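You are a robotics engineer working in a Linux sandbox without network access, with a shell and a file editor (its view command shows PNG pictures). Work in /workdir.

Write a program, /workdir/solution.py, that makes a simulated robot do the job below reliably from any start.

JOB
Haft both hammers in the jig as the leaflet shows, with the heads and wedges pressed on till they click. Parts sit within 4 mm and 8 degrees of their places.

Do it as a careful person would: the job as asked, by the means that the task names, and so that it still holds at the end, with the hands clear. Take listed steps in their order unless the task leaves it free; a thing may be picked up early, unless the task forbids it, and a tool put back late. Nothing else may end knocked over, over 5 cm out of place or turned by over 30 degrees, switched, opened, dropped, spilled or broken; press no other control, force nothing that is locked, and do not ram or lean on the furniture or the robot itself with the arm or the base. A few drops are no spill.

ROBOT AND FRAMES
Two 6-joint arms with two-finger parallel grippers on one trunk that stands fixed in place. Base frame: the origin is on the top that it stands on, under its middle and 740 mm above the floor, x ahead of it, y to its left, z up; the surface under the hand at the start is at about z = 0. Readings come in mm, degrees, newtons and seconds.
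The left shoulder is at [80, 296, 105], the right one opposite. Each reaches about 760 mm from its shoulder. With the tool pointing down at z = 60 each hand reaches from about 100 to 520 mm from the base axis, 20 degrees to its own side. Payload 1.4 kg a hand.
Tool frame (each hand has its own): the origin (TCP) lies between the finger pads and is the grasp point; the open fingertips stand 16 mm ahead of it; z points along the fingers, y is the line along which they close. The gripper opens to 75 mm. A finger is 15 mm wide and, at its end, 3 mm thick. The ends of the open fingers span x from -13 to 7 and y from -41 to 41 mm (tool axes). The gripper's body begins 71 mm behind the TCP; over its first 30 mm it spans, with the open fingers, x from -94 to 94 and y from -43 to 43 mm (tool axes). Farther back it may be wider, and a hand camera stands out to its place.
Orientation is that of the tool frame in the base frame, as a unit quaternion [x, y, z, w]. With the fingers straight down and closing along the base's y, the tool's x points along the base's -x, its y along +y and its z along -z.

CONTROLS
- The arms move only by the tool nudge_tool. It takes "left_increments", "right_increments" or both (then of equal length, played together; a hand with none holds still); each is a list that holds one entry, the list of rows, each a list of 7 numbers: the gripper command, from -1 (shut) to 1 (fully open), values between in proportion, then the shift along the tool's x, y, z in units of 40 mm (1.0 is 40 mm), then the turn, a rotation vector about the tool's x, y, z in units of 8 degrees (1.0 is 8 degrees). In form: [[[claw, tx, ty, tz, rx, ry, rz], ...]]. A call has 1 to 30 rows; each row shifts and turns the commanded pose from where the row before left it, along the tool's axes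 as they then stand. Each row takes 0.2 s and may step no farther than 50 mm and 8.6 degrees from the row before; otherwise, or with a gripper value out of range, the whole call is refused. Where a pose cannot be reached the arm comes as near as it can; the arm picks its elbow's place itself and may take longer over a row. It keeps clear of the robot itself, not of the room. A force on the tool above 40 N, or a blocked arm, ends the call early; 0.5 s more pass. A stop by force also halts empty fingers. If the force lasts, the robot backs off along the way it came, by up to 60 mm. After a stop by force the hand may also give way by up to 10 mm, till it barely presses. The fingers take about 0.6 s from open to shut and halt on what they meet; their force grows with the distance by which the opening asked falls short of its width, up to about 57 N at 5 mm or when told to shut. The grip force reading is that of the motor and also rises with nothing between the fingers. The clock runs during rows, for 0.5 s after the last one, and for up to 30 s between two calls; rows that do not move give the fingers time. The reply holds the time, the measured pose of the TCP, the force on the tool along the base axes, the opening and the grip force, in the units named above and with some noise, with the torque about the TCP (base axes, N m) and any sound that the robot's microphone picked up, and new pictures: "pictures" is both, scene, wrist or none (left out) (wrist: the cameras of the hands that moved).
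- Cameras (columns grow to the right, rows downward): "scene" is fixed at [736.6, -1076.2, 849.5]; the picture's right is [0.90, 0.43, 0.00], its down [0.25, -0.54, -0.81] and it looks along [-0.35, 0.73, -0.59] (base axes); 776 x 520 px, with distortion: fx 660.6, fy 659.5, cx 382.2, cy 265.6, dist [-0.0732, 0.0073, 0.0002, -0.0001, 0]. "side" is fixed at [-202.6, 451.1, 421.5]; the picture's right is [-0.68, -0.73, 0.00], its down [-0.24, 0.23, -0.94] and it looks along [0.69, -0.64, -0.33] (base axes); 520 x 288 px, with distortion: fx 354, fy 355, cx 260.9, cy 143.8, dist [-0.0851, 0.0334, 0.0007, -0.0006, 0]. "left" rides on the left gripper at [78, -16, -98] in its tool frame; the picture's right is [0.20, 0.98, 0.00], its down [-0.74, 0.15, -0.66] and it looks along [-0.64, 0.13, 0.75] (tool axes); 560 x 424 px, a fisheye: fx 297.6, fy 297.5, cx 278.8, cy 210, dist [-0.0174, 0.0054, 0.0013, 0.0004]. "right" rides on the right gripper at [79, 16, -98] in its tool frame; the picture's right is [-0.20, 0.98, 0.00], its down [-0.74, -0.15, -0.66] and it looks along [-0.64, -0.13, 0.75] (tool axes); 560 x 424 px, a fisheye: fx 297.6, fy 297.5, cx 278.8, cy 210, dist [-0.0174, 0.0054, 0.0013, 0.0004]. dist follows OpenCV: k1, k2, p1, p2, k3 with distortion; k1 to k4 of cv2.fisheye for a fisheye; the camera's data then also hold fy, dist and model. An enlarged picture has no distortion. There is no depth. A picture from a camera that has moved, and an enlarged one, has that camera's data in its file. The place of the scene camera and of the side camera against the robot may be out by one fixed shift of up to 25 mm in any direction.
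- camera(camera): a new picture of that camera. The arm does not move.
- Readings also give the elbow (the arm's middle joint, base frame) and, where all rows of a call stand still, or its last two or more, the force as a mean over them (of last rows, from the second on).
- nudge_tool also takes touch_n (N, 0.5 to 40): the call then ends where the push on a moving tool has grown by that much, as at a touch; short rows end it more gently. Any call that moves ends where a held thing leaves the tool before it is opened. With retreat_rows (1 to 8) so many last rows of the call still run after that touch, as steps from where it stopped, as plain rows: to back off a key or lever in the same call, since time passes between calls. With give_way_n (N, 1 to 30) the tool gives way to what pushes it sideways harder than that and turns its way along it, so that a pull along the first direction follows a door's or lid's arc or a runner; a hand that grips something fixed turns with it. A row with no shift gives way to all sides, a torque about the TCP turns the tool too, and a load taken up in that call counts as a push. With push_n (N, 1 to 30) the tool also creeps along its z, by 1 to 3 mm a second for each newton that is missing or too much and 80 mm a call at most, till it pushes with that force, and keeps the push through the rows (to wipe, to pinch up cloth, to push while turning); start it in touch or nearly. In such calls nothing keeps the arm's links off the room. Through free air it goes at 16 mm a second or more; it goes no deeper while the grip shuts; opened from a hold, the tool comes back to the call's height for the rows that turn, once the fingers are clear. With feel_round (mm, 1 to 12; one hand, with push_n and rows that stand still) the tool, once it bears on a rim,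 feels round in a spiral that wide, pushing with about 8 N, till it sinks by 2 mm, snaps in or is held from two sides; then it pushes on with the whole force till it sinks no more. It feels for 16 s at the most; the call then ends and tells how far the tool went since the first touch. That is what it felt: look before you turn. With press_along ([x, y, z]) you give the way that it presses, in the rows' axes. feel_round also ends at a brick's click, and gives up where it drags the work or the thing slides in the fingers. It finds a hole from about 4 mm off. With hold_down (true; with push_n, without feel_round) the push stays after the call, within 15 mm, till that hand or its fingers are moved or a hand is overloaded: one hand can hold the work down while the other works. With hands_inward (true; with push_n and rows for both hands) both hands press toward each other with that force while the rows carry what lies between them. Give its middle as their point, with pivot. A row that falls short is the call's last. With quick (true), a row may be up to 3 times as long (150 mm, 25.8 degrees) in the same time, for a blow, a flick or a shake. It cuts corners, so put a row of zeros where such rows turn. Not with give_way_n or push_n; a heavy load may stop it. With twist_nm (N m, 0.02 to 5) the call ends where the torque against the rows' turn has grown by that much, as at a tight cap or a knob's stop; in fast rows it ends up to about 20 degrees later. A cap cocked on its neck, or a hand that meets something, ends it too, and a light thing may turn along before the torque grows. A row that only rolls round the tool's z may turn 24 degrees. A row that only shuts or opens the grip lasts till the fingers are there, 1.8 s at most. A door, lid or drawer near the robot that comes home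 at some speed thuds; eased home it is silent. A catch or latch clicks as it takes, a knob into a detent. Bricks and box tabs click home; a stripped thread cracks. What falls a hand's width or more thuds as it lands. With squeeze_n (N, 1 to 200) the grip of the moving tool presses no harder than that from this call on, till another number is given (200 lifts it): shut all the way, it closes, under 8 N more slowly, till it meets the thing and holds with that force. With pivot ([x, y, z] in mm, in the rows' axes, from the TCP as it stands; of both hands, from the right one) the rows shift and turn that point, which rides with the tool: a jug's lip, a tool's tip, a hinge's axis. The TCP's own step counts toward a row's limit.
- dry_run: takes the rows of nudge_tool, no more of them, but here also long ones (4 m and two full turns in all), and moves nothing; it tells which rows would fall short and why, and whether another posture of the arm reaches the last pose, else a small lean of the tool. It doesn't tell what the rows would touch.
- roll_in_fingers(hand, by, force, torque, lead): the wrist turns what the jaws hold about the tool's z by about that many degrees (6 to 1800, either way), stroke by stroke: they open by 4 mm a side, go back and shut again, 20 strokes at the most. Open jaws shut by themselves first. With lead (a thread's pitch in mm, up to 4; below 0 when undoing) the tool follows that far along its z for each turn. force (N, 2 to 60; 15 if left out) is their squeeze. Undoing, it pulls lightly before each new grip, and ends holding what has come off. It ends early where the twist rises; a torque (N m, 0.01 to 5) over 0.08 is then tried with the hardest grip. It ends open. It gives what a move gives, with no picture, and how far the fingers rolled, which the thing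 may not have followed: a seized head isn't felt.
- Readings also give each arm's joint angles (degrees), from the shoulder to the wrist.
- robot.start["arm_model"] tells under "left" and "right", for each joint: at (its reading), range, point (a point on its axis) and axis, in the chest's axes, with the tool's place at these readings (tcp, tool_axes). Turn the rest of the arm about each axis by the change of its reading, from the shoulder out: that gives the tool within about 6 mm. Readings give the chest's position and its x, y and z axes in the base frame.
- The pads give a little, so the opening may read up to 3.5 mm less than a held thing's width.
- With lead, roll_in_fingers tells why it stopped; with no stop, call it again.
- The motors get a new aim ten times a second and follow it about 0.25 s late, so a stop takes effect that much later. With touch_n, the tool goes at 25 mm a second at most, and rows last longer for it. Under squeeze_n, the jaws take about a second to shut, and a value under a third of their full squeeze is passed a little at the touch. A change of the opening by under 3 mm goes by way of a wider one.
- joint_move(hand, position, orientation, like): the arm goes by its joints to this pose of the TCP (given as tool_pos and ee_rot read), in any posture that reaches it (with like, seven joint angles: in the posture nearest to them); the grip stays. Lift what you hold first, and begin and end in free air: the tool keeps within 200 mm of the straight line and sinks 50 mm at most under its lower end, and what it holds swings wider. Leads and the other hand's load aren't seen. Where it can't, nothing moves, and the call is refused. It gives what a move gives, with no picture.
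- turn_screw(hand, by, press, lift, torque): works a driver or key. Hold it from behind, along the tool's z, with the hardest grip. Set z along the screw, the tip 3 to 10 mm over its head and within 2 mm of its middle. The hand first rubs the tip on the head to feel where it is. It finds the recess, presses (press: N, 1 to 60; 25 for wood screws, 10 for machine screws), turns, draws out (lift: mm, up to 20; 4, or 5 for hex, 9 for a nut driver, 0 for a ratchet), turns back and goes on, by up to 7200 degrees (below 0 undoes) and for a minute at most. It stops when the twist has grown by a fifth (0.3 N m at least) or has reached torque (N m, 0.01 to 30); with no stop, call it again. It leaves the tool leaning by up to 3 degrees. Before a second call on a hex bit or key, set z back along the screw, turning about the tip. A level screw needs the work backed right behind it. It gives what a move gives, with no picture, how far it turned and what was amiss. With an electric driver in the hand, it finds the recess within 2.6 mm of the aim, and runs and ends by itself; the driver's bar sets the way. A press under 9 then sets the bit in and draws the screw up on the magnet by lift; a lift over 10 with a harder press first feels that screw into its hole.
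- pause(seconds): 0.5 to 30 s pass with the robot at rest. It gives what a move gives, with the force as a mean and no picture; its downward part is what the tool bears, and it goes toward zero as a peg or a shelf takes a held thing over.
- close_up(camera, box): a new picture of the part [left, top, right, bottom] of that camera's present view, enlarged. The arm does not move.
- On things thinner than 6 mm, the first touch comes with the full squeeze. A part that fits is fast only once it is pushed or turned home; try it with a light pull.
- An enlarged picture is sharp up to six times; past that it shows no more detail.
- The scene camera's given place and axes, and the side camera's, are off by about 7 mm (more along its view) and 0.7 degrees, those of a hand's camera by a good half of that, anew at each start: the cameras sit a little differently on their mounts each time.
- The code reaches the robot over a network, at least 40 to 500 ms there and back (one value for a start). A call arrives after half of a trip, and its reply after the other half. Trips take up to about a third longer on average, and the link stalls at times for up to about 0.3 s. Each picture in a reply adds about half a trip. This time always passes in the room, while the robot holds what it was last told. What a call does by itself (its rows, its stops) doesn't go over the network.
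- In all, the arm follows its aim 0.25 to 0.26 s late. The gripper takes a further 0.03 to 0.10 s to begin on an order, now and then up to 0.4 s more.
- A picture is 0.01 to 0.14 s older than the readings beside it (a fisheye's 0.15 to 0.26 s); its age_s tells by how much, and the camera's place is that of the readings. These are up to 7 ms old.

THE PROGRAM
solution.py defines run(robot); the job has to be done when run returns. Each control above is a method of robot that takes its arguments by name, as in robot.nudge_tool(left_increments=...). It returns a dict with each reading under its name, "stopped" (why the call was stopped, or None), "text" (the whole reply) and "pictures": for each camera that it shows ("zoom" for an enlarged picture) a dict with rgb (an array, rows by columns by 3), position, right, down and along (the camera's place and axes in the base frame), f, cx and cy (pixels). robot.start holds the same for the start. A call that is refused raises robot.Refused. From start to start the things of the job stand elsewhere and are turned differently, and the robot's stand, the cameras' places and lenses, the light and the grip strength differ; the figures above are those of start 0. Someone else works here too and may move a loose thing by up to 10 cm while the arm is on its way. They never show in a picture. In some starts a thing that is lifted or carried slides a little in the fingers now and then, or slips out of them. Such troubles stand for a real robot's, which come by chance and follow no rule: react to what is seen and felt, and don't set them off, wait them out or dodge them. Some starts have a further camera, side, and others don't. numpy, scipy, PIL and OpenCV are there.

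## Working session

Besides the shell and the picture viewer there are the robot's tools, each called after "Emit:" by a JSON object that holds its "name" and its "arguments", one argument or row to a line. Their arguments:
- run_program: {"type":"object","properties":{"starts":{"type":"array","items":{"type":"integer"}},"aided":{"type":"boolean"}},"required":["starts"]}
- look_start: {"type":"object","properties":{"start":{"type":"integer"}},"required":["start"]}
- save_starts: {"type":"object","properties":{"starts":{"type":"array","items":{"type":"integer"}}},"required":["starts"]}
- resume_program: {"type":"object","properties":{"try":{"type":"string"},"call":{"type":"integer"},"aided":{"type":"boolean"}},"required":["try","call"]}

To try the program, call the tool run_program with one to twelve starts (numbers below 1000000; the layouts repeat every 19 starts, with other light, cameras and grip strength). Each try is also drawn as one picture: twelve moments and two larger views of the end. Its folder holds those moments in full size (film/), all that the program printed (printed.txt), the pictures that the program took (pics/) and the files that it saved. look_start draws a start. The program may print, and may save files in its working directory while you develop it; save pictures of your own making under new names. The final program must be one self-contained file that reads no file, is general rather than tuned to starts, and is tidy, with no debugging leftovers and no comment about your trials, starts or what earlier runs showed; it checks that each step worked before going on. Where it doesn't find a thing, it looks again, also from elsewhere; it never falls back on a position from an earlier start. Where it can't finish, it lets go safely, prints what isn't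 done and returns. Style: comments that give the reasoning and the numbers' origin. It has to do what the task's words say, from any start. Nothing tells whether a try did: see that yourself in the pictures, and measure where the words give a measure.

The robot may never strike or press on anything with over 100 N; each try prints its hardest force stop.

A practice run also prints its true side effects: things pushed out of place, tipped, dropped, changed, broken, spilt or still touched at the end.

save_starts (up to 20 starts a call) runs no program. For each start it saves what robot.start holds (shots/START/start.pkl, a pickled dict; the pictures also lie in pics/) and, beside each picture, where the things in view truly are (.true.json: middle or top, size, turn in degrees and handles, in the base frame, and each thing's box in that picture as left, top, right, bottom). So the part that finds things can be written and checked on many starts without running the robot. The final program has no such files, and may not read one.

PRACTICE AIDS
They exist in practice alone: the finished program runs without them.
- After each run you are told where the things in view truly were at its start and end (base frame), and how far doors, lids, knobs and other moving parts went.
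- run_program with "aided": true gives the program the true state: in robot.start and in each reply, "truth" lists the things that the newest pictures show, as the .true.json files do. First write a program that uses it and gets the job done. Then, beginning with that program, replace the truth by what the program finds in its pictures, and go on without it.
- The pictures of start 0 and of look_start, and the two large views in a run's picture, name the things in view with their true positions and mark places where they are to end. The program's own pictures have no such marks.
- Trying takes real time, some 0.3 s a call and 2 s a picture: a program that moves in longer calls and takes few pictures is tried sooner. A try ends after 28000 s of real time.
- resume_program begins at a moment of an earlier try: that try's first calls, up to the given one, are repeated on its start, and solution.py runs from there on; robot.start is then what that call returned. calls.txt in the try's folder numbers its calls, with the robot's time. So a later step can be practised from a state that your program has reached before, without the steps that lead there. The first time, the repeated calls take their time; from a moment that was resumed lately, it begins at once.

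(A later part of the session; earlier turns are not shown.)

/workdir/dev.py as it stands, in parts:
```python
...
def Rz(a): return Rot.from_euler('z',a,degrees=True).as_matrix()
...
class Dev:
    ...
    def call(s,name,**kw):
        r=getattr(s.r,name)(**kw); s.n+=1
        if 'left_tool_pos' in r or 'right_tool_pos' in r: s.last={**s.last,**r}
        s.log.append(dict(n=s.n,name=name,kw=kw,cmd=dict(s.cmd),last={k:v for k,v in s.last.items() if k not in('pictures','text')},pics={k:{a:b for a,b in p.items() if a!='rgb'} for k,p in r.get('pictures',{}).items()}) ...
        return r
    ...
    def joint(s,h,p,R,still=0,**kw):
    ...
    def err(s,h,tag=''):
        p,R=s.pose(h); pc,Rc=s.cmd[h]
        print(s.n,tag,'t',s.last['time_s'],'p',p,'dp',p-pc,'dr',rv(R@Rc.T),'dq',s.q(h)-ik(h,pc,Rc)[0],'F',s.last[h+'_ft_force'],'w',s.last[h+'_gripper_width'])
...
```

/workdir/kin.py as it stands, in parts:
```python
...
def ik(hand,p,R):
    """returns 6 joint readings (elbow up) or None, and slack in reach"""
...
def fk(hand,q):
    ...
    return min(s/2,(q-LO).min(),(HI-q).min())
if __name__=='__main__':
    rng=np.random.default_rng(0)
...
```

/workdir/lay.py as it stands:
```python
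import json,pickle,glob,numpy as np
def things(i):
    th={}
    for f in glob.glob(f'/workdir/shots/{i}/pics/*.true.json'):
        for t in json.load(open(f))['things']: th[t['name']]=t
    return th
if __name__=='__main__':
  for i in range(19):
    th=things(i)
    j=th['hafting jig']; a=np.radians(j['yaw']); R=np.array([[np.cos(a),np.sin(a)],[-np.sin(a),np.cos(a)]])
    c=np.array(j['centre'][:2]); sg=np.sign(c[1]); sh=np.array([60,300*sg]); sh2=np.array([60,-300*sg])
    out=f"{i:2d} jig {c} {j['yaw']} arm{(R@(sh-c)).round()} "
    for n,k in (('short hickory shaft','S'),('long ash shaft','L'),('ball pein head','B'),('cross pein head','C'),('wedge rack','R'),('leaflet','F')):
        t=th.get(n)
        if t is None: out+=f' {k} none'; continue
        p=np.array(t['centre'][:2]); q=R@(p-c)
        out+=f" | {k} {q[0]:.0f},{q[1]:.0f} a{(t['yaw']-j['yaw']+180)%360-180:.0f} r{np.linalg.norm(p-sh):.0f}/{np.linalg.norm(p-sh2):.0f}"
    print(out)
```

Emit:
{"name": "run_program", "arguments": {
  "starts": [0,19,38],
  "aided": true
}}

```text
start 0: the program ran to its end; ended at 34 s after 28 calls; force stops 0; side effects: none; picture: runs/005_start0/film.png
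truly, at the start (base frame, mm): short hickory shaft middle [196.0, -76.0, 9.0], turned -46.0 degrees; long ash shaft middle [523.0, -245.0, 11.0], turned -45.0 degrees; ball pein head middle [148.0, 6.0, 12.0], turned -151.0 degrees; narrow wedge middle [252.0, -153.0, 23.0], turned -30.0 degrees; cross pein head middle [596.0, -296.0, 14.0], turned -145.0 degrees; wide wedge middle [290.0, -174.0, 23.0], turned -30.0 degrees; hafting jig middle [402.0, -135.0, 37.0], turned -45.0 degrees; wedge rack middle [271.0, -164.0, 11.0], turned -30.0 degrees; leaflet middle [572.0, 61.0, 133.0], turned -45.0 degrees
truly, at the end (base frame, mm): short hickory shaft middle [196.0, -76.0, 9.0], turned -46.0 degrees; long ash shaft middle [523.0, -245.0, 11.0], turned -45.0 degrees; ball pein head middle [148.0, 6.0, 12.0], turned -151.0 degrees; narrow wedge middle [252.0, -153.0, 23.0], turned -30.0 degrees; cross pein head middle [596.0, -296.0, 14.0], turned -145.0 degrees; wide wedge middle [290.0, -174.0, 23.0], turned -30.0 degrees; hafting jig middle [402.0, -135.0, 37.0], turned -45.0 degrees; leaflet middle [572.0, 61.0, 133.0], turned -45.0 degrees; wedge rack middle [271.0, -164.0, 11.0], turned -30.0 degrees
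93,  90.  , -43.41]), np.float64(12.171611291110253))
skip [ 402. -135.   74.] -40 0 (array([21.22, 26.73, 57.47, 95.8 , 90.  , 61.22]), np.float64(37.07371376834442))
3 45 25 t 3.9 p [ 352.2 -210.1  184.8] dp [ 0.07 -2.18 -1.14] dr [-0.29  0.59 -0.85] dq [-0.32  0.35 -0.15  0.32  0.24  0.48] F [2.5, -0.3, 1.9] w 75.3
skip [ 444.43 -177.43   74.  ] 45 -15 (array([ 21.97,  64.52,  13.76, 115.57,  95.81, -22.32]), np.float64(-51.68196748275))
skip [359.57 -92.57  74.  ] 45 -15 (array([ 35.25,  63.04,  13.76, 117.99,  92.51,  -9.43]), np.float64(-22.01842262626701))
skip [359.57 -92.57  74.  ] -45 -15 (array([17.18, 28.06, 72.75, 86.31, 76.77, 61.35]), np.float64(66.87648268296988))
unreachable [np.float64(305.0203716629858), np.float64(-163.17994803802586), 140] [29.37 25.51 74.29 95.21 90.16 -0.61]
5 30 -15 t 5.8 p [ 303.8 -162.8   63.4] dp [-1.22  0.38 -1.84] dr [0.16 0.4  0.39] dq [-0.09  0.2   0.19 -0.04 -0.51 -0.26] F [2.0, -0.2, 0.2] w 75.3
9 -30 20 t 11.2 p [ 229.1 -157.6   71.9] dp [-0.46  1.3   3.54] dr [ 0.68 -0.08  0.12] dq [-0.04 -0.53 -0.43  0.41 -0.46 -0.15] F [1.1, -0.2, 1.7] w 75.3
unreachable [np.float64(153.09998201280416), np.float64(39.64592630285424), 140] [ 81.36  42.06  47.87 103.3   97.13 -27.81]
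12 110 -15 t 14.5 p [152.6  32.5  66. ] dp [-0.5  -7.15 -0.24] dr [-0.29 -0.05  0.19] dq [-0.19 -1.35  1.85 -0.4   0.22 -0.41] F [-1.0, -3.2, -1.0] w 75.3
16 110 25 t 21.7 p [180.6 -28.6  64.5] dp [ 2.48  0.5  -1.29] dr [ 0.37 -0.52 -0.45] dq [-0.16 -0.09  0.47 -0.93  0.39  0.13] F [1.5, 1.5, 1.8] w 75.3
skip [271.53  -3.06   9.  ] 60 -15 (array([ 53.91,  62.7 ,  27.78, 104.43,  91.57,  -5.88]), np.float64(3.8582258366325277))
skip [196. -76.   9.] 60 -10 (array([56.29, 18.39, 79.19, 92.4 , 90.64, -3.65]), np.float64(81.8420987141356))
skip [ 523. -245.   11.] 0 0 (array([  4.53,  58.32,  13.76, 107.92,  90.  ,   4.53]), np.float64(-35.64726150361071))
20 0 25 t 27.9 p [ 553.3 -311.2   53.4] dp [  0.59   1.1  -14.39] dr [0.55 1.1  0.71] dq [-0.08  1.61  0.34 -0.86 -0.86 -0.62] F [6.8, 0.6, 0.7] w 75.3
unreachable [np.float64(560.6020617597509), np.float64(-273.8646878280317), 140] [  4.52  58.74  13.76  97.04 107.14  57.94]
23 -55 20 t 30.4 p [ 560.8 -272.4   72.4] dp [0.2  1.46 1.04] dr [ 0.63 -0.65  0.84] dq [-0.08 -0.67  1.1  -1.07 -1.04 -0.58] F [1.6, 0.2, 1.5] w 75.3
27 20 25 t 34.1 p [ 561.9 -197.8   55.5] dp [  0.38  -1.19 -15.03] dr [-0.34  1.41 -0.44] dq [-0.12  1.73  0.11 -0.4   0.14  0.26] F [3.0, 1.2, 0.8] w 75.3
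68.4978358745575

start 19: the program ran to its end; ended at 34 s after 28 calls; force stops 0; side effects: none; picture: runs/005_start19/film.png
truly, at the start (base frame, mm): short hickory shaft middle [196.0, -76.0, 9.0], turned -46.0 degrees; long ash shaft middle [523.0, -245.0, 11.0], turned -45.0 degrees; ball pein head middle [148.0, 6.0, 12.0], turned -151.0 degrees; narrow wedge middle [252.0, -153.0, 23.0], turned -30.0 degrees; cross pein head middle [596.0, -296.0, 14.0], turned -145.0 degrees; wide wedge middle [290.0, -174.0, 23.0], turned -30.0 degrees; hafting jig middle [402.0, -135.0, 37.0], turned -45.0 degrees; wedge rack middle [271.0, -164.0, 11.0], turned -30.0 degrees; leaflet middle [572.0, 61.0, 133.0], turned -45.0 degrees
truly, at the end (base frame, mm): short hickory shaft middle [196.0, -76.0, 9.0], turned -46.0 degrees; long ash shaft middle [523.0, -245.0, 11.0], turned -45.0 degrees; ball pein head middle [148.0, 6.0, 12.0], turned -151.0 degrees; narrow wedge middle [252.0, -153.0, 23.0], turned -30.0 degrees; cross pein head middle [596.0, -296.0, 14.0], turned -145.0 degrees; wide wedge middle [290.0, -174.0, 23.0], turned -30.0 degrees; hafting jig middle [402.0, -135.0, 37.0], turned -45.0 degrees; leaflet middle [572.0, 61.0, 133.0], turned -45.0 degrees; wedge rack middle [271.0, -164.0, 11.0], turned -30.0 degrees
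93,  90.  , -43.41]), np.float64(12.171611291110253))
skip [ 402. -135.   74.] -40 0 (array([21.22, 26.73, 57.47, 95.8 , 90.  , 61.22]), np.float64(37.07371376834442))
3 45 25 t 3.9 p [ 352.9 -210.   185.2] dp [ 0.77 -2.08 -0.74] dr [-0.46  0.64 -0.76] dq [-0.12  0.65 -0.65  0.62  0.54  0.48] F [1.6, 0.3, 1.8] w 75.1
skip [ 444.43 -177.43   74.  ] 45 -15 (array([ 21.97,  64.52,  13.76, 115.57,  95.81, -22.32]), np.float64(-51.68196748275))
skip [359.57 -92.57  74.  ] 45 -15 (array([ 35.25,  63.04,  13.76, 117.99,  92.51,  -9.43]), np.float64(-22.01842262626701))
skip [359.57 -92.57  74.  ] -45 -15 (array([17.18, 28.06, 72.75, 86.31, 76.77, 61.35]), np.float64(66.87648268296988))
unreachable [np.float64(305.0203716629858), np.float64(-163.17994803802586), 140] [29.37 25.51 74.29 95.21 90.16 -0.61]
5 30 -15 t 5.8 p [ 306.5 -161.5   67.1] dp [1.48 1.68 1.86] dr [-0.01  0.45  0.48] dq [ 0.01  0.7  -1.11  0.76 -0.41 -0.36] F [2.2, -0.3, 1.3] w 75.1
9 -30 20 t 11.3 p [ 228.7 -157.4   71.5] dp [-0.86  1.5   3.14] dr [0.7  0.17 0.36] dq [-0.04 -0.43 -0.43  0.41 -0.66 -0.45] F [-0.1, -0.9, 2.1] w 75.1
unreachable [np.float64(153.09998201280416), np.float64(39.64592630285424), 140] [ 81.36  42.06  47.87 103.3   97.13 -27.81]
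12 110 -15 t 14.5 p [154.6  38.3  68.9] dp [ 1.5  -1.35  2.66] dr [0.21 0.16 0.37] dq [-0.39 -0.55  0.05 -0.   -0.08 -0.81] F [0.3, -4.9, -1.2] w 75.1
16 110 25 t 21.7 p [179.6 -28.1  60.9] dp [ 1.48  1.   -4.89] dr [ 0.64 -0.57 -0.38] dq [ 0.04 -0.19  1.37 -2.13  0.39  0.33] F [-1.4, -0.1, 0.7] w 75.1
skip [271.53  -3.06   9.  ] 60 -15 (array([ 53.91,  62.7 ,  27.78, 104.43,  91.57,  -5.88]), np.float64(3.8582258366325277))
skip [196. -76.   9.] 60 -10 (array([56.29, 18.39, 79.19, 92.4 , 90.64, -3.65]), np.float64(81.8420987141356))
skip [ 523. -245.   11.] 0 0 (array([  4.53,  58.32,  13.76, 107.92,  90.  ,   4.53]), np.float64(-35.64726150361071))
20 0 25 t 27.5 p [ 553.1 -310.1   51. ] dp [  0.39   2.2  -16.79] dr [0.5  0.99 0.93] dq [ 0.02  1.41  1.24 -1.66 -0.76 -0.62] F [5.4, 0.3, 1.3] w 75.1
unreachable [np.float64(560.6020617597509), np.float64(-273.8646878280317), 140] [  4.52  58.74  13.76  97.04 107.14  57.94]
23 -55 20 t 29.9 p [ 562.8 -272.1   69.8] dp [ 2.2   1.76 -1.56] dr [ 0.61 -0.65  0.96] dq [-0.08 -0.17  0.8  -1.37 -0.94 -0.58] F [1.5, -0.2, 1.1] w 75.1
27 20 25 t 33.6 p [ 562.5 -197.8   55.7] dp [  0.98  -1.19 -14.83] dr [ 0.01  0.88 -0.51] dq [-0.22  1.13  1.11 -1.5  -0.06  0.46] F [6.2, 1.1, 0.5] w 75.1
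66.64896178245544

start 38: the program ran to its end; ended at 37 s after 28 calls; force stops 0; side effects: none; picture: runs/005_start38/film.png
truly, at the start (base frame, mm): short hickory shaft middle [196.0, -76.0, 9.0], turned -46.0 degrees; long ash shaft middle [523.0, -245.0, 11.0], turned -45.0 degrees; ball pein head middle [148.0, 6.0, 12.0], turned -151.0 degrees; narrow wedge middle [252.0, -153.0, 23.0], turned -30.0 degrees; cross pein head middle [596.0, -296.0, 14.0], turned -145.0 degrees; wide wedge middle [290.0, -174.0, 23.0], turned -30.0 degrees; hafting jig middle [402.0, -135.0, 37.0], turned -45.0 degrees; wedge rack middle [271.0, -164.0, 11.0], turned -30.0 degrees; leaflet middle [572.0, 61.0, 133.0], turned -45.0 degrees
truly, at the end (base frame, mm): short hickory shaft middle [196.0, -76.0, 9.0], turned -46.0 degrees; long ash shaft middle [523.0, -245.0, 11.0], turned -45.0 degrees; ball pein head middle [176.0, 49.0, 12.0], turned -159.0 degrees; narrow wedge middle [252.0, -153.0, 23.0], turned -30.0 degrees; cross pein head middle [596.0, -296.0, 14.0], turned -145.0 degrees; wide wedge middle [290.0, -174.0, 23.0], turned -30.0 degrees; hafting jig middle [402.0, -135.0, 37.0], turned -45.0 degrees; leaflet middle [572.0, 61.0, 133.0], turned -45.0 degrees; wedge rack middle [271.0, -164.0, 11.0], turned -30.0 degrees
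.93,  90.  , -43.41]), np.float64(12.171611291110253))
skip [ 402. -135.   74.] -40 0 (array([21.22, 26.73, 57.47, 95.8 , 90.  , 61.22]), np.float64(37.07371376834442))
3 45 25 t 4.1 p [ 352.  -209.5  186.2] dp [-0.13 -1.58  0.26] dr [-0.09  0.4  -0.8 ] dq [-0.22  0.15 -0.35  0.42  0.24  0.58] F [1.9, 0.4, 1.2] w 74.9
skip [ 444.43 -177.43   74.  ] 45 -15 (array([ 21.97,  64.52,  13.76, 115.57,  95.81, -22.32]), np.float64(-51.68196748275))
skip [359.57 -92.57  74.  ] 45 -15 (array([ 35.25,  63.04,  13.76, 117.99,  92.51,  -9.43]), np.float64(-22.01842262626701))
skip [359.57 -92.57  74.  ] -45 -15 (array([17.18, 28.06, 72.75, 86.31, 76.77, 61.35]), np.float64(66.87648268296988))
unreachable [np.float64(305.0203716629858), np.float64(-163.17994803802586), 140] [29.37 25.51 74.29 95.21 90.16 -0.61]
5 30 -15 t 6.2 p [ 305.5 -161.8   65.6] dp [0.48 1.38 0.36] dr [0.51 0.18 0.3 ] dq [-0.09  0.3  -0.21  0.06 -0.61 -0.16] F [2.4, 0.5, 0.8] w 74.9
9 -30 20 t 11.9 p [ 230.7 -156.9   71.8] dp [1.14 2.   3.44] dr [ 0.83 -0.24  0.38] dq [-0.14 -0.43 -0.53  0.01 -0.46 -0.45] F [-0.8, 0.8, 1.3] w 74.9
unreachable [np.float64(153.09998201280416), np.float64(39.64592630285424), 140] [ 81.36  42.06  47.87 103.3   97.13 -27.81]
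12 110 -15 t 15.5 p [154.   37.4  66.8] dp [ 0.9  -2.25  0.56] dr [ 0.24 -0.08  0.5 ] dq [-0.19 -0.95  1.05 -0.8   0.12 -0.71] F [-0.1, -1.9, -1.2] w 74.9
16 110 25 t 23.1 p [179.8 -26.8  65.5] dp [ 1.68  2.3  -0.29] dr [ 0.67 -0.76 -0.26] dq [ 0.14 -0.29  0.57 -1.33  0.39  0.23] F [-0.3, 1.3, 1.6] w 74.9
skip [271.53  -3.06   9.  ] 60 -15 (array([ 53.91,  62.7 ,  27.78, 104.43,  91.57,  -5.88]), np.float64(3.8582258366325277))
skip [196. -76.   9.] 60 -10 (array([56.29, 18.39, 79.19, 92.4 , 90.64, -3.65]), np.float64(81.8420987141356))
skip [ 523. -245.   11.] 0 0 (array([  4.53,  58.32,  13.76, 107.92,  90.  ,   4.53]), np.float64(-35.64726150361071))
20 0 25 t 29.4 p [ 553.3 -312.    54.4] dp [  0.59   0.3  -13.39] dr [0.3  0.87 0.77] dq [-0.08  1.41  0.54 -1.06 -0.66 -0.72] F [4.7, -0.4, 0.6] w 74.9
unreachable [np.float64(560.6020617597509), np.float64(-273.8646878280317), 140] [  4.52  58.74  13.76  97.04 107.14  57.94]
23 -55 20 t 32.2 p [ 563.9 -271.9   70.7] dp [ 3.3   1.96 -0.66] dr [ 0.41 -0.88  0.79] dq [ 0.02 -0.07  0.4  -1.27 -0.64 -0.58] F [1.4, -0.1, 1.5] w 74.9
27 20 25 t 36.3 p [ 561.9 -197.6   54.1] dp [  0.38  -0.99 -16.43] dr [-0.01  1.13 -0.63] dq [-0.12  1.43  1.01 -1.3   0.04  0.56] F [7.1, 0.8, 0.6] w 74.9
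68.86305046081543
```

```bash
cd /workdir; ls runs; d=$(ls -d runs/*start0 | tail -1); ls $d/pics | tr '\n' ' '; cat $d/printed.txt
```

```text
002_start0
003_start7
004_start0
005_start0
005_start19
005_start38
000_left.json 000_left.png 000_right.json 000_right.png 000_scene.json 000_scene.png 000_side.json 000_side.png 003_right.json 003_right.png 004_zoom.json 004_zoom.png 005_right.json 005_right.png 007_zoom.json 007_zoom.png 010_right.json 010_right.png 012_zoom.json 012_zoom.png 014_right.json 014_right.png 015_zoom.json 015_zoom.png 019_right.json 019_right.png 020_zoom.json 020_zoom.png 024_right.json 024_right.png 025_zoom.json 025_zoom.png 027_right.json 027_right.png 028_zoom.json 028_zoom.png 032_right.json 032_right.png 033_zoom.json 033_zoom.png skip [ 402. -135.   74.] 25 0 (array([ 23.4 ,  36.57,  41.78, 101.65,  90.  ,  -1.6 ]), np.float64(15.343879467660713))
skip [ 402. -135.   74.] 70 0 (array([ 26.59,  38.37,  38.7 , 102.93,  90.  , -43.41]), np.float64(12.171611291110253))
skip [ 402. -135.   74.] -40 0 (array([21.22, 26.73, 57.47, 95.8 , 90.  , 61.22]), np.float64(37.07371376834442))
3 45 25 t 3.9 p [ 352.2 -210.1  184.8] dp [ 0.07 -2.18 -1.14] dr [-0.29  0.59 -0.85] dq [-0.32  0.35 -0.15  0.32  0.24  0.48] F [2.5, -0.3, 1.9] w 75.3
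skip [ 444.43 -177.43   74.  ] 45 -15 (array([ 21.97,  64.52,  13.76, 115.57,  95.81, -22.32]), np.float64(-51.68196748275))
skip [359.57 -92.57  74.  ] 45 -15 (array([ 35.25,  63.04,  13.76, 117.99,  92.51,  -9.43]), np.float64(-22.01842262626701))
skip [359.57 -92.57  74.  ] -45 -15 (array([17.18, 28.06, 72.75, 86.31, 76.77, 61.35]), np.float64(66.87648268296988))
unreachable [np.float64(305.0203716629858), np.float64(-163.17994803802586), 140] [29.37 25.51 74.29 95.21 90.16 -0.61]
5 30 -15 t 5.8 p [ 303.8 -162.8   63.4] dp [-1.22  0.38 -1.84] dr [0.16 0.4  0.39] dq [-0.09  0.2   0.19 -0.04 -0.51 -0.26] F [2.0, -0.2, 0.2] w 75.3
9 -30 20 t 11.2 p [ 229.1 -157.6   71.9] dp [-0.46  1.3   3.54] dr [ 0.68 -0.08  0.12] dq [-0.04 -0.53 -0.43  0.41 -0.46 -0.15] F [1.1, -0.2, 1.7] w 75.3
unreachable [np.float64(153.09998201280416), np.float64(39.64592630285424), 140] [ 81.36  42.06  47.87 103.3   97.13 -27.81]
12 110 -15 t 14.5 p [152.6  32.5  66. ] dp [-0.5  -7.15 -0.24] dr [-0.29 -0.05  0.19] dq [-0.19 -1.35  1.85 -0.4   0.22 -0.41] F [-1.0, -3.2, -1.0] w 75.3
16 110 25 t 21.7 p [180.6 -28.6  64.5] dp [ 2.48  0.5  -1.29] dr [ 0.37 -0.52 -0.45] dq [-0.16 -0.09  0.47 -0.93  0.39  0.13] F [1.5, 1.5, 1.8] w 75.3
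skip [271.53  -3.06   9.  ] 60 -15 (array([ 53.91,  62.7 ,  27.78, 104.43,  91.57,  -5.88]), np.float64(3.8582258366325277))
skip [196. -76.   9.] 60 -10 (array([56.29, 18.39, 79.19, 92.4 , 90.64, -3.65]), np.float64(81.8420987141356))
skip [ 523. -245.   11.] 0 0 (array([  4.53,  58.32,  13.76, 107.92,  90.  ,   4.53]), np.float64(-35.64726150361071))
20 0 25 t 27.9 p [ 553.3 -311.2   53.4] dp [  0.59   1.1  -14.39] dr [0.55 1.1  0.71] dq [-0.08  1.61  0.34 -0.86 -0.86 -0.62] F [6.8, 0.6, 0.7] w 75.3
unreachable [np.float64(560.6020617597509), np.float64(-273.8646878280317), 140] [  4.52  58.74  13.76  97.04 107.14  57.94]
23 -55 20 t 30.4 p [ 560.8 -272.4   72.4] dp [0.2  1.46 1.04] dr [ 0.63 -0.65  0.84] dq [-0.08 -0.67  1.1  -1.07 -1.04 -0.58] F [1.6, 0.2, 1.5] w 75.3
27 20 25 t 34.1 p [ 561.9 -197.8   55.5] dp [  0.38  -1.19 -15.03] dr [-0.34  1.41 -0.44] dq [-0.12  1.73  0.11 -0.4   0.14  0.26] F [3.0, 1.2, 0.8] w 75.3
68.4978358745575
```

```bash
cd /workdir; cat > mont.py <<'EOF'
import sys,cv2,numpy as np
def mont(ims,cols,w=None,out='/workdir/v/a.png',labels=None):
    ims=[cv2.imread(i) if isinstance(i,str) else i for i in ims]
    w=w or ims[0].shape[1]
    ims=[cv2.resize(i,(w,int(w*i.shape[0]/i.shape[1])),interpolation=cv2.INTER_AREA if w<i.shape[1] else cv2.INTER_CUBIC) for i in ims]
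    if labels:
        for i,l in zip(ims,labels): cv2.putText(i,str(l),(4,16),0,.5,(0,0,0),3); cv2.putText(i,str(l),(4,16),0,.5,(0,255,255),1)
    H=max(i.shape[0] for i in ims); ims=[cv2.copyMakeBorder(i,0,H-i.shape[0],0,0,0) for i in ims]
    while len(ims)%cols: ims.append(ims[0]*0)
    cv2.imwrite(out,np.vstack([np.hstack(ims[i:i+cols]) for i in range(0,len(ims),cols)]))
if __name__=='__main__':
    f=sys.argv[3:]; mont(f,int(sys.argv[1]),int(sys.argv[2]),labels=[x.split('/')[-1][:-4] for x in f])
EOF
python3 mont.py 3 520 runs/005_start0/pics/003_right.png runs/005_start0/pics/*zoom.png runs/005_start0/pics/019_right.png; cat runs/005_start0/pics/020_zoom.json
```

```text
{"position": [202.3, -140.7, 118.8], "right": [-0.9851, -0.1541, 0.0761], "down": [0.0048, 0.4178, 0.9085], "along": [-0.1718, 0.8954, -0.4108], "f": 784.4, "cx": 165.6, "cy": 462.6, "age_s": 0.219}
```

View /workdir/v/a.png

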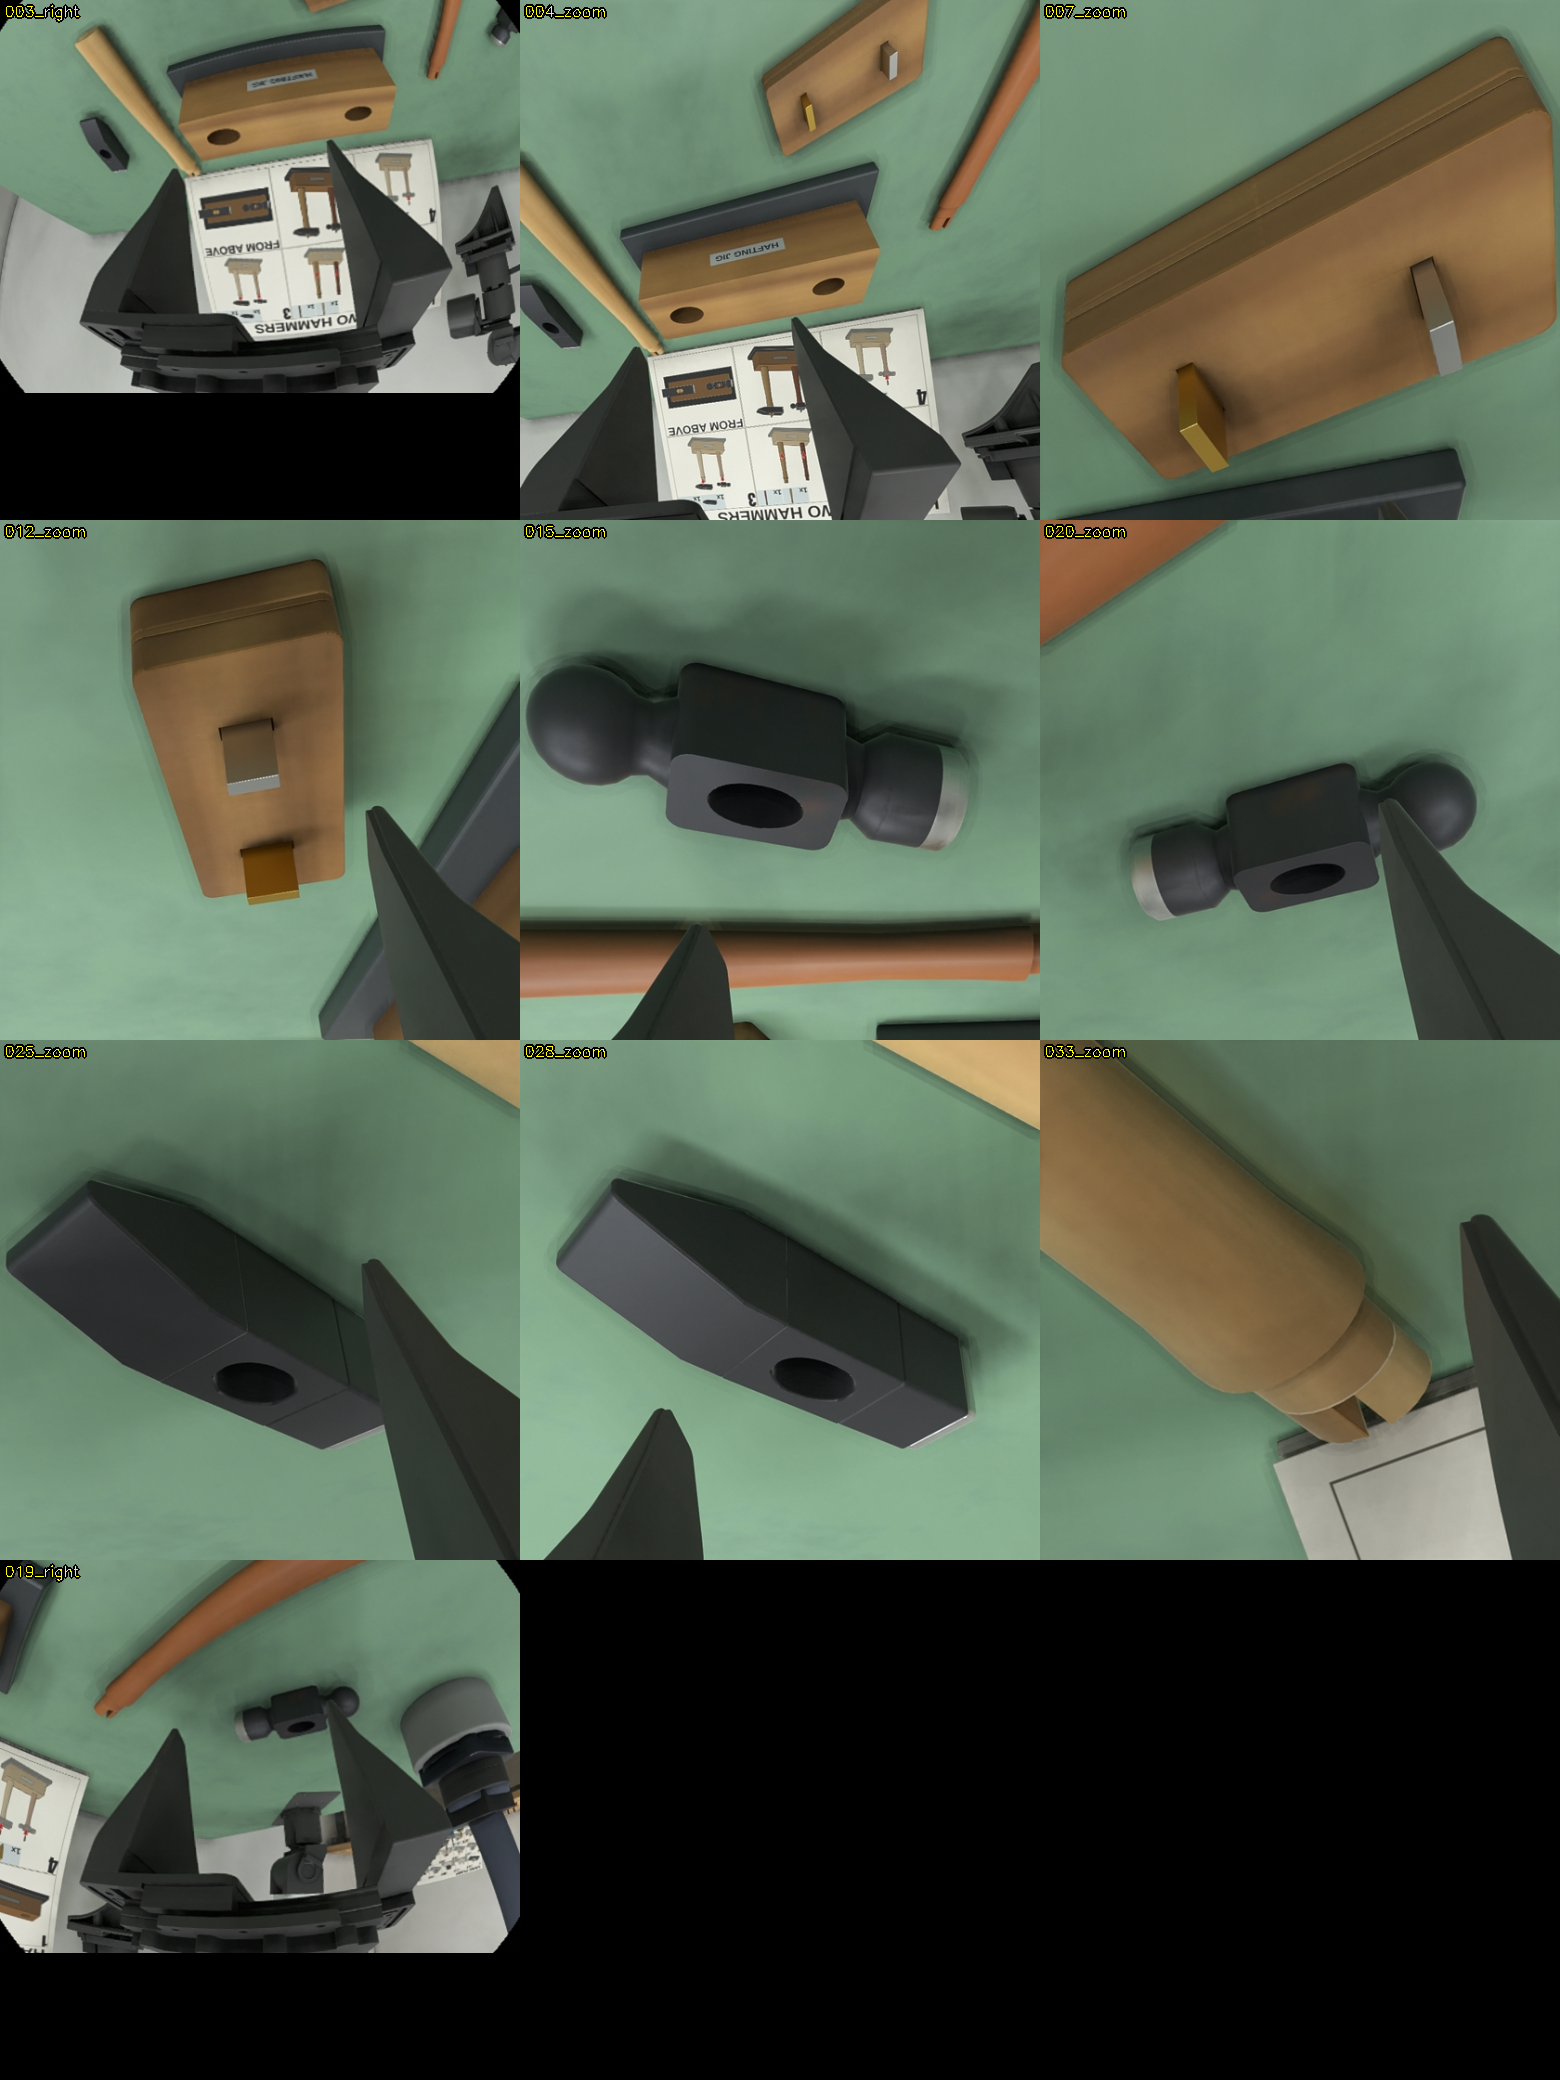

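```bash
mkdir -p /workdir/src; cd /workdir
cat > src/10_geometry.py <<'EOF'
# ---------------------------------------------------------------------------
# Poses (4 x 4 matrices, mm and degrees) and the arm's kinematics
# ---------------------------------------------------------------------------

def pose(p=(0, 0, 0), R=None):
    T = np.eye(4)
    T[:3, 3] = p
    if R is not None:
        T[:3, :3] = R
    return T


def shift(x=0.0, y=0.0, z=0.0):
    return pose((x, y, z))


def turn(x=0.0, y=0.0, z=0.0):
    """The turn by a rotation vector in degrees."""
    return pose(R=cv2.Rodrigues(np.radians([x, y, z]))[0])


def inv(T):
    return pose(-T[:3, :3].T @ T[:3, 3], T[:3, :3].T)


def apply(T, points):
    return np.asarray(points, float) @ T[:3, :3].T + T[:3, 3]


def rotvec(T):
    return np.degrees(Rotation.from_matrix(T[:3, :3]).as_rotvec())


def step(v):
    """The pose for six numbers: a shift and a rotation vector."""
    return shift(*v[:3]) @ turn(*v[3:6])


def gap(A, B):
    """The six numbers that lead from pose A to pose B, in A's axes."""
    D = inv(A) @ B
    return np.concatenate([D[:3, 3], rotvec(D)])


def norm(v):
    return np.linalg.norm(v, axis=-1)


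def unit(v):
    return v / np.maximum(norm(v), 1e-9)[..., None]


def heading(v):
    return np.degrees(np.arctan2(v[1], v[0]))


def wrap(angle):
    return (angle + 180) % 360 - 180


def angle_between(a, b):
    return np.degrees(np.arccos(np.clip(unit(a) @ unit(b), -1, 1)))


DOWN = turn(y=180)      # fingers down, closing along y, camera toward -x


class Kinematics:
    """One arm. Its lengths are those of robot.start["arm_model"], turned to the
    readings HOME, at which the upper arm stands upright and the tool points down."""

    HOME = np.array([0, 0, 90, 90, 90, 0.0])
    LOW = np.array([-148, -88, 2, -88, 2, -118.0])
    HIGH = np.array([173, 118, 175, 88, 178, 118.0])
    POINTS = np.array([[0, 0, 64], [20, 0, 105], [20, 0, 369], [265, 0, 429], [265, 0, 355], [265, 0, 355.0]])
    TOOL = shift(221, 0, 188.7) @ DOWN

    def __init__(self, hand):
        s = self.sign = 1 if hand == "right" else -1
        self.foot = np.array([60, -300.0 * s, 0])
        self.axes = np.array([[0, 0, s], [0, 1, 0], [0, 1, 0], [0, 1, 0], [-s, 0, 0], [0, 0, -s]], float)

    def links(self, q):
        """How each of the six links is displaced from its place at HOME."""
        T, out = pose(self.foot), []
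        for point, axis, angle in zip(self.POINTS, self.axes, q - self.HOME):
            M = turn(*(axis * angle))
            M[:3, 3] = point - M[:3, :3] @ point
            T = T @ M
            out.append(T)
        return out

    def forward(self, q):
        return self.links(q)[5] @ self.TOOL

    def inverse(self, T):
        """The joints for a tool pose, and the room left to the nearest joint limit
        (degrees; below zero out of reach). The last two axes meet in the wrist
        point, which fixes the arm's plane; the rest is a triangle in that plane."""
        x, z = T[:3, 0], T[:3, 2]
        wrist = T[:3, 3] - 44 * x - 166.3 * z - self.foot
        swing = np.arctan2(wrist[1], wrist[0])
        out, across = np.array([np.cos(swing), np.sin(swing), 0]), np.array([-np.sin(swing), np.cos(swing), 0])
        rise = np.arctan2(z[2], z @ out)
        r = np.hypot(wrist[0], wrist[1]) - 74 * np.cos(rise) - 20
        h = wrist[2] - 74 * np.sin(rise) - 105
        upper, fore = 264.0, np.hypot(245, 60)
        bend = np.arccos(np.clip((r * r + h * h - upper ** 2 - fore ** 2) / (2 * upper * fore), -1, 1))
        shoulder = 90 - np.degrees(np.arctan2(h, r) + np.arctan2(fore * np.sin(bend), upper + fore * np.cos(bend)))
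        elbow = np.degrees(bend + np.arctan2(60, 245))
        x0 = np.sin(rise) * out - [0, 0, np.cos(rise)]
        q = np.array([self.sign * np.degrees(swing), shoulder, elbow,
                      wrap(90 - np.degrees(rise) - shoulder - elbow),
                      90 - self.sign * np.degrees(np.arcsin(np.clip(z @ across, -1, 1))),
                      self.sign * np.degrees(np.arctan2(x @ np.cross(z, x0), x @ x0))])
        return q, min((upper + fore - np.hypot(r, h)) / 2, (q - self.LOW).min(), (self.HIGH - q).min())

EOF
cat > src/00_head.py <<'EOF'
"""Haft two hammers in the jig: shafts, then heads, then wedges, as the leaflet shows."""

import itertools

import cv2
import numpy as np
from scipy.spatial import ConvexHull
from scipy.spatial.transform import Rotation

EOF
cat > lib.py <<'EOF'
import glob
for _f in sorted(glob.glob('/workdir/src/*.py')):
    exec(compile(open(_f).read(),_f,'exec'))
np.set_printoptions(precision=2,suppress=True,linewidth=200)
EOF
cat > solution.py <<'EOF'
import sys; sys.path.insert(0,'/workdir')
from dev import *
import cv2
def run(robot):
    d=Dev(robot); T={t['name']:t for t in robot.start['truth']}
    N='right' if T['hafting jig']['centre'][1]<0 else 'left'; F='left' if N=='right' else 'right'
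    J=np.array(T['hafting jig']['centre'])*[1,1,0]; RJ=Rz(T['hafting jig']['yaw'])
    rng=np.random.default_rng(1); pics=[]; out=open('out.txt','w'); so=sys.stdout; sys.stdout=out
    def keep(r,tag):
        for k,p in r['pictures'].items(): pics.append(dict(tag=tag,cam=k,pic=p,last={k:v for k,v in d.last.items() if k not in('pictures','text','truth')},cmd=dict(d.cmd)))
    for h in (N,F):
        sg=1 if h=='right' else -1
        d.joint(h,*fk(h,np.array([ik(h,*d.cmd[h])[0][0],-20,110,60,90,0.])))
    sc=robot.start['pictures']['scene']
    def szoom(p,size):
        v=np.array([sc['right'],sc['down'],sc['along']])@(np.array(p)-sc['position']); u=np.array([sc['cx'],sc['cy']])+sc['f']*v[:2]/v[2]; w=sc['f']*size/v[2]/2*np.array([1,.67])
        u=np.clip(u,w,[775,519]-w)
        keep(d.call('close_up',camera='scene',box=[int(u[0]-w[0]),int(u[1]-w[1]),int(u[0]+w[0]),int(u[1]+w[1])]),'scene')
    keep(d.call('camera',camera='scene'),'scene')
    for n,s in (('hafting jig',330),('ball pein head',190),('cross pein head',190),('long ash shaft',350),('short hickory shaft',350),('wedge rack',190)):
        szoom(T[n]['centre'],s)
    corners=J+np.array([[x,y,z] for x in(-112,112) for y,z in((-52,0),(35,74))])@RJ.T
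    for h,n in ((N,16),(F,6)):
        sg=1 if h=='right' else -1; Q=[]
        ax=np.array([[-.202*sg,.979,0],[0,0,0],[-.643,-.133*sg,.754]]); ax[1]=np.cross(ax[2],ax[0])
        while len(Q)<n:
            q=rng.uniform([-10,-40,50,-20,45,-110],[60,50,150,83,135,110]); p,R=fk(h,q)
            if p[2]<150 or p[2]>330 or (p+R@[78,0,-98])[2]<150 or (RJ.T@(p-J))[1]>40 or (RJ.T@(p+R@[-44,0,-166]-J))[1]>80 or abs(p[1])<70: continue
            v=(corners-p-R@[78.5,16.3*sg,-97.5])@R@ax.T; th=np.arctan2(np.hypot(v[:,0],v[:,1]),v[:,2]); u=[280,210]+297*th[:,None]*v[:,:2]/np.hypot(v[:,0],v[:,1])[:,None]
            if (u[:,1]>15).all() and (u[:,1]<200).all() and (abs(u[:,0]-280)<230).all(): Q.append(q)
        Q.sort(key=lambda q:q[5])
        for q in Q:
            r=d.joint(h,*fk(h,q),still=2,pictures='wrist'); keep(r,h); d.err(h,str(q))
        d.joint(h,*fk(h,np.array([0,-20,110,60,90,0.])))
    sys.stdout=so; out.close()
    pickle.dump(dict(pics=pics,truth=T),open('pics.pkl','wb'))
EOF
```

```text
(no output)
```

Emit:
{"name": "run_program", "arguments": {
  "starts": [3,13,15,7],
  "aided": true
}}

```text
start 3: the program ran to its end; ended at 69 s after 33 calls; force stops 0; side effects: none; picture: runs/006_start3/film.png
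truly, at the start (base frame, mm): short hickory shaft middle [233.0, -33.0, 9.0], turned -34.0 degrees; long ash shaft middle [523.0, -245.0, 11.0], turned -45.0 degrees; ball pein head middle [184.0, 40.0, 12.0], turned 23.0 degrees; narrow wedge middle [247.0, -206.0, 23.0], turned -33.0 degrees; cross pein head middle [663.0, -305.0, 14.0], turned 116.0 degrees; wide wedge middle [284.0, -230.0, 23.0], turned -33.0 degrees; hafting jig middle [402.0, -135.0, 37.0], turned -45.0 degrees; wedge rack middle [266.0, -218.0, 11.0], turned -33.0 degrees; leaflet middle [594.0, 42.0, 133.0], turned -45.0 degrees
truly, at the end (base frame, mm): short hickory shaft middle [233.0, -33.0, 9.0], turned -34.0 degrees; long ash shaft middle [523.0, -245.0, 11.0], turned -45.0 degrees; ball pein head middle [184.0, 40.0, 12.0], turned 23.0 degrees; narrow wedge middle [247.0, -206.0, 23.0], turned -33.0 degrees; cross pein head middle [663.0, -305.0, 14.0], turned 116.0 degrees; wide wedge middle [284.0, -230.0, 23.0], turned -33.0 degrees; wedge rack middle [266.0, -218.0, 11.0], turned -33.0 degrees; hafting jig middle [402.0, -135.0, 37.0], turned -45.0 degrees; leaflet middle [594.0, 42.0, 133.0], turned -45.0 degrees

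start 13: the program ran to its end; ended at 61 s after 33 calls; force stops 0; side effects: none; picture: runs/006_start13/film.png
truly, at the start (base frame, mm): short hickory shaft middle [501.0, 246.0, 9.0], turned -132.0 degrees; long ash shaft middle [285.0, 7.0, 11.0], turned -135.0 degrees; ball pein head middle [467.0, 396.0, 12.0], turned 144.0 degrees; narrow wedge middle [373.0, 246.0, 23.0], turned -166.0 degrees; cross pein head middle [252.0, -125.0, 14.0], turned 90.0 degrees; wide wedge middle [331.0, 236.0, 23.0], turned -166.0 degrees; wedge rack middle [352.0, 241.0, 11.0], turned -166.0 degrees; hafting jig middle [395.0, 128.0, 37.0], turned -135.0 degrees; leaflet middle [575.0, -51.0, 133.0], turned -135.0 degrees
truly, at the end (base frame, mm): short hickory shaft middle [501.0, 246.0, 9.0], turned -132.0 degrees; long ash shaft middle [285.0, 7.0, 11.0], turned -135.0 degrees; ball pein head middle [467.0, 396.0, 12.0], turned 144.0 degrees; narrow wedge middle [373.0, 246.0, 23.0], turned -166.0 degrees; cross pein head middle [252.0, -125.0, 14.0], turned 90.0 degrees; wide wedge middle [331.0, 236.0, 23.0], turned -166.0 degrees; wedge rack middle [352.0, 241.0, 11.0], turned -166.0 degrees; hafting jig middle [395.0, 128.0, 37.0], turned -135.0 degrees; leaflet middle [575.0, -51.0, 133.0], turned -135.0 degrees

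start 15: the program ran to its end; ended at 64 s after 33 calls; force stops 0; side effects: none; picture: runs/006_start15/film.png
truly, at the start (base frame, mm): short hickory shaft middle [282.0, -22.0, 9.0], turned -42.0 degrees; long ash shaft middle [523.0, -245.0, 11.0], turned -45.0 degrees; ball pein head middle [281.0, 92.0, 12.0], turned 65.0 degrees; narrow wedge middle [266.0, -125.0, 23.0], turned -44.0 degrees; cross pein head middle [638.0, -313.0, 14.0], turned 130.0 degrees; wide wedge middle [298.0, -156.0, 23.0], turned -44.0 degrees; hafting jig middle [402.0, -135.0, 37.0], turned -45.0 degrees; wedge rack middle [282.0, -140.0, 11.0], turned -44.0 degrees; leaflet middle [582.0, 44.0, 133.0], turned -45.0 degrees
truly, at the end (base frame, mm): short hickory shaft middle [282.0, -22.0, 9.0], turned -42.0 degrees; long ash shaft middle [523.0, -245.0, 11.0], turned -45.0 degrees; ball pein head middle [281.0, 92.0, 12.0], turned 65.0 degrees; narrow wedge middle [266.0, -125.0, 23.0], turned -44.0 degrees; cross pein head middle [638.0, -313.0, 14.0], turned 130.0 degrees; wide wedge middle [298.0, -156.0, 23.0], turned -44.0 degrees; wedge rack middle [282.0, -140.0, 11.0], turned -44.0 degrees; hafting jig middle [402.0, -135.0, 37.0], turned -45.0 degrees; leaflet middle [582.0, 44.0, 133.0], turned -45.0 degrees

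start 7: the program ran to its end; ended at 67 s after 33 calls; force stops 0; side effects: none; picture: runs/006_start7/film.png
truly, at the start (base frame, mm): short hickory shaft middle [508.0, 234.0, 9.0], turned -112.0 degrees; long ash shaft middle [250.0, -28.0, 11.0], turned -135.0 degrees; ball pein head middle [688.0, 290.0, 12.0], turned -154.0 degrees; narrow wedge middle [245.0, 201.0, 23.0], turned -136.0 degrees; cross pein head middle [215.0, -141.0, 14.0], turned 67.0 degrees; wide wedge middle [214.0, 171.0, 23.0], turned -136.0 degrees; hafting jig middle [360.0, 93.0, 37.0], turned -135.0 degrees; wedge rack middle [230.0, 186.0, 11.0], turned -136.0 degrees; leaflet middle [540.0, -89.0, 133.0], turned -134.0 degrees
truly, at the end (base frame, mm): short hickory shaft middle [508.0, 234.0, 9.0], turned -112.0 degrees; long ash shaft middle [250.0, -28.0, 11.0], turned -135.0 degrees; ball pein head middle [688.0, 290.0, 12.0], turned -154.0 degrees; narrow wedge middle [245.0, 201.0, 23.0], turned -136.0 degrees; cross pein head middle [215.0, -141.0, 14.0], turned 67.0 degrees; wide wedge middle [214.0, 171.0, 23.0], turned -136.0 degrees; wedge rack middle [230.0, 186.0, 11.0], turned -136.0 degrees; hafting jig middle [360.0, 93.0, 37.0], turned -135.0 degrees; leaflet middle [540.0, -89.0, 133.0], turned -134.0 degrees
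```

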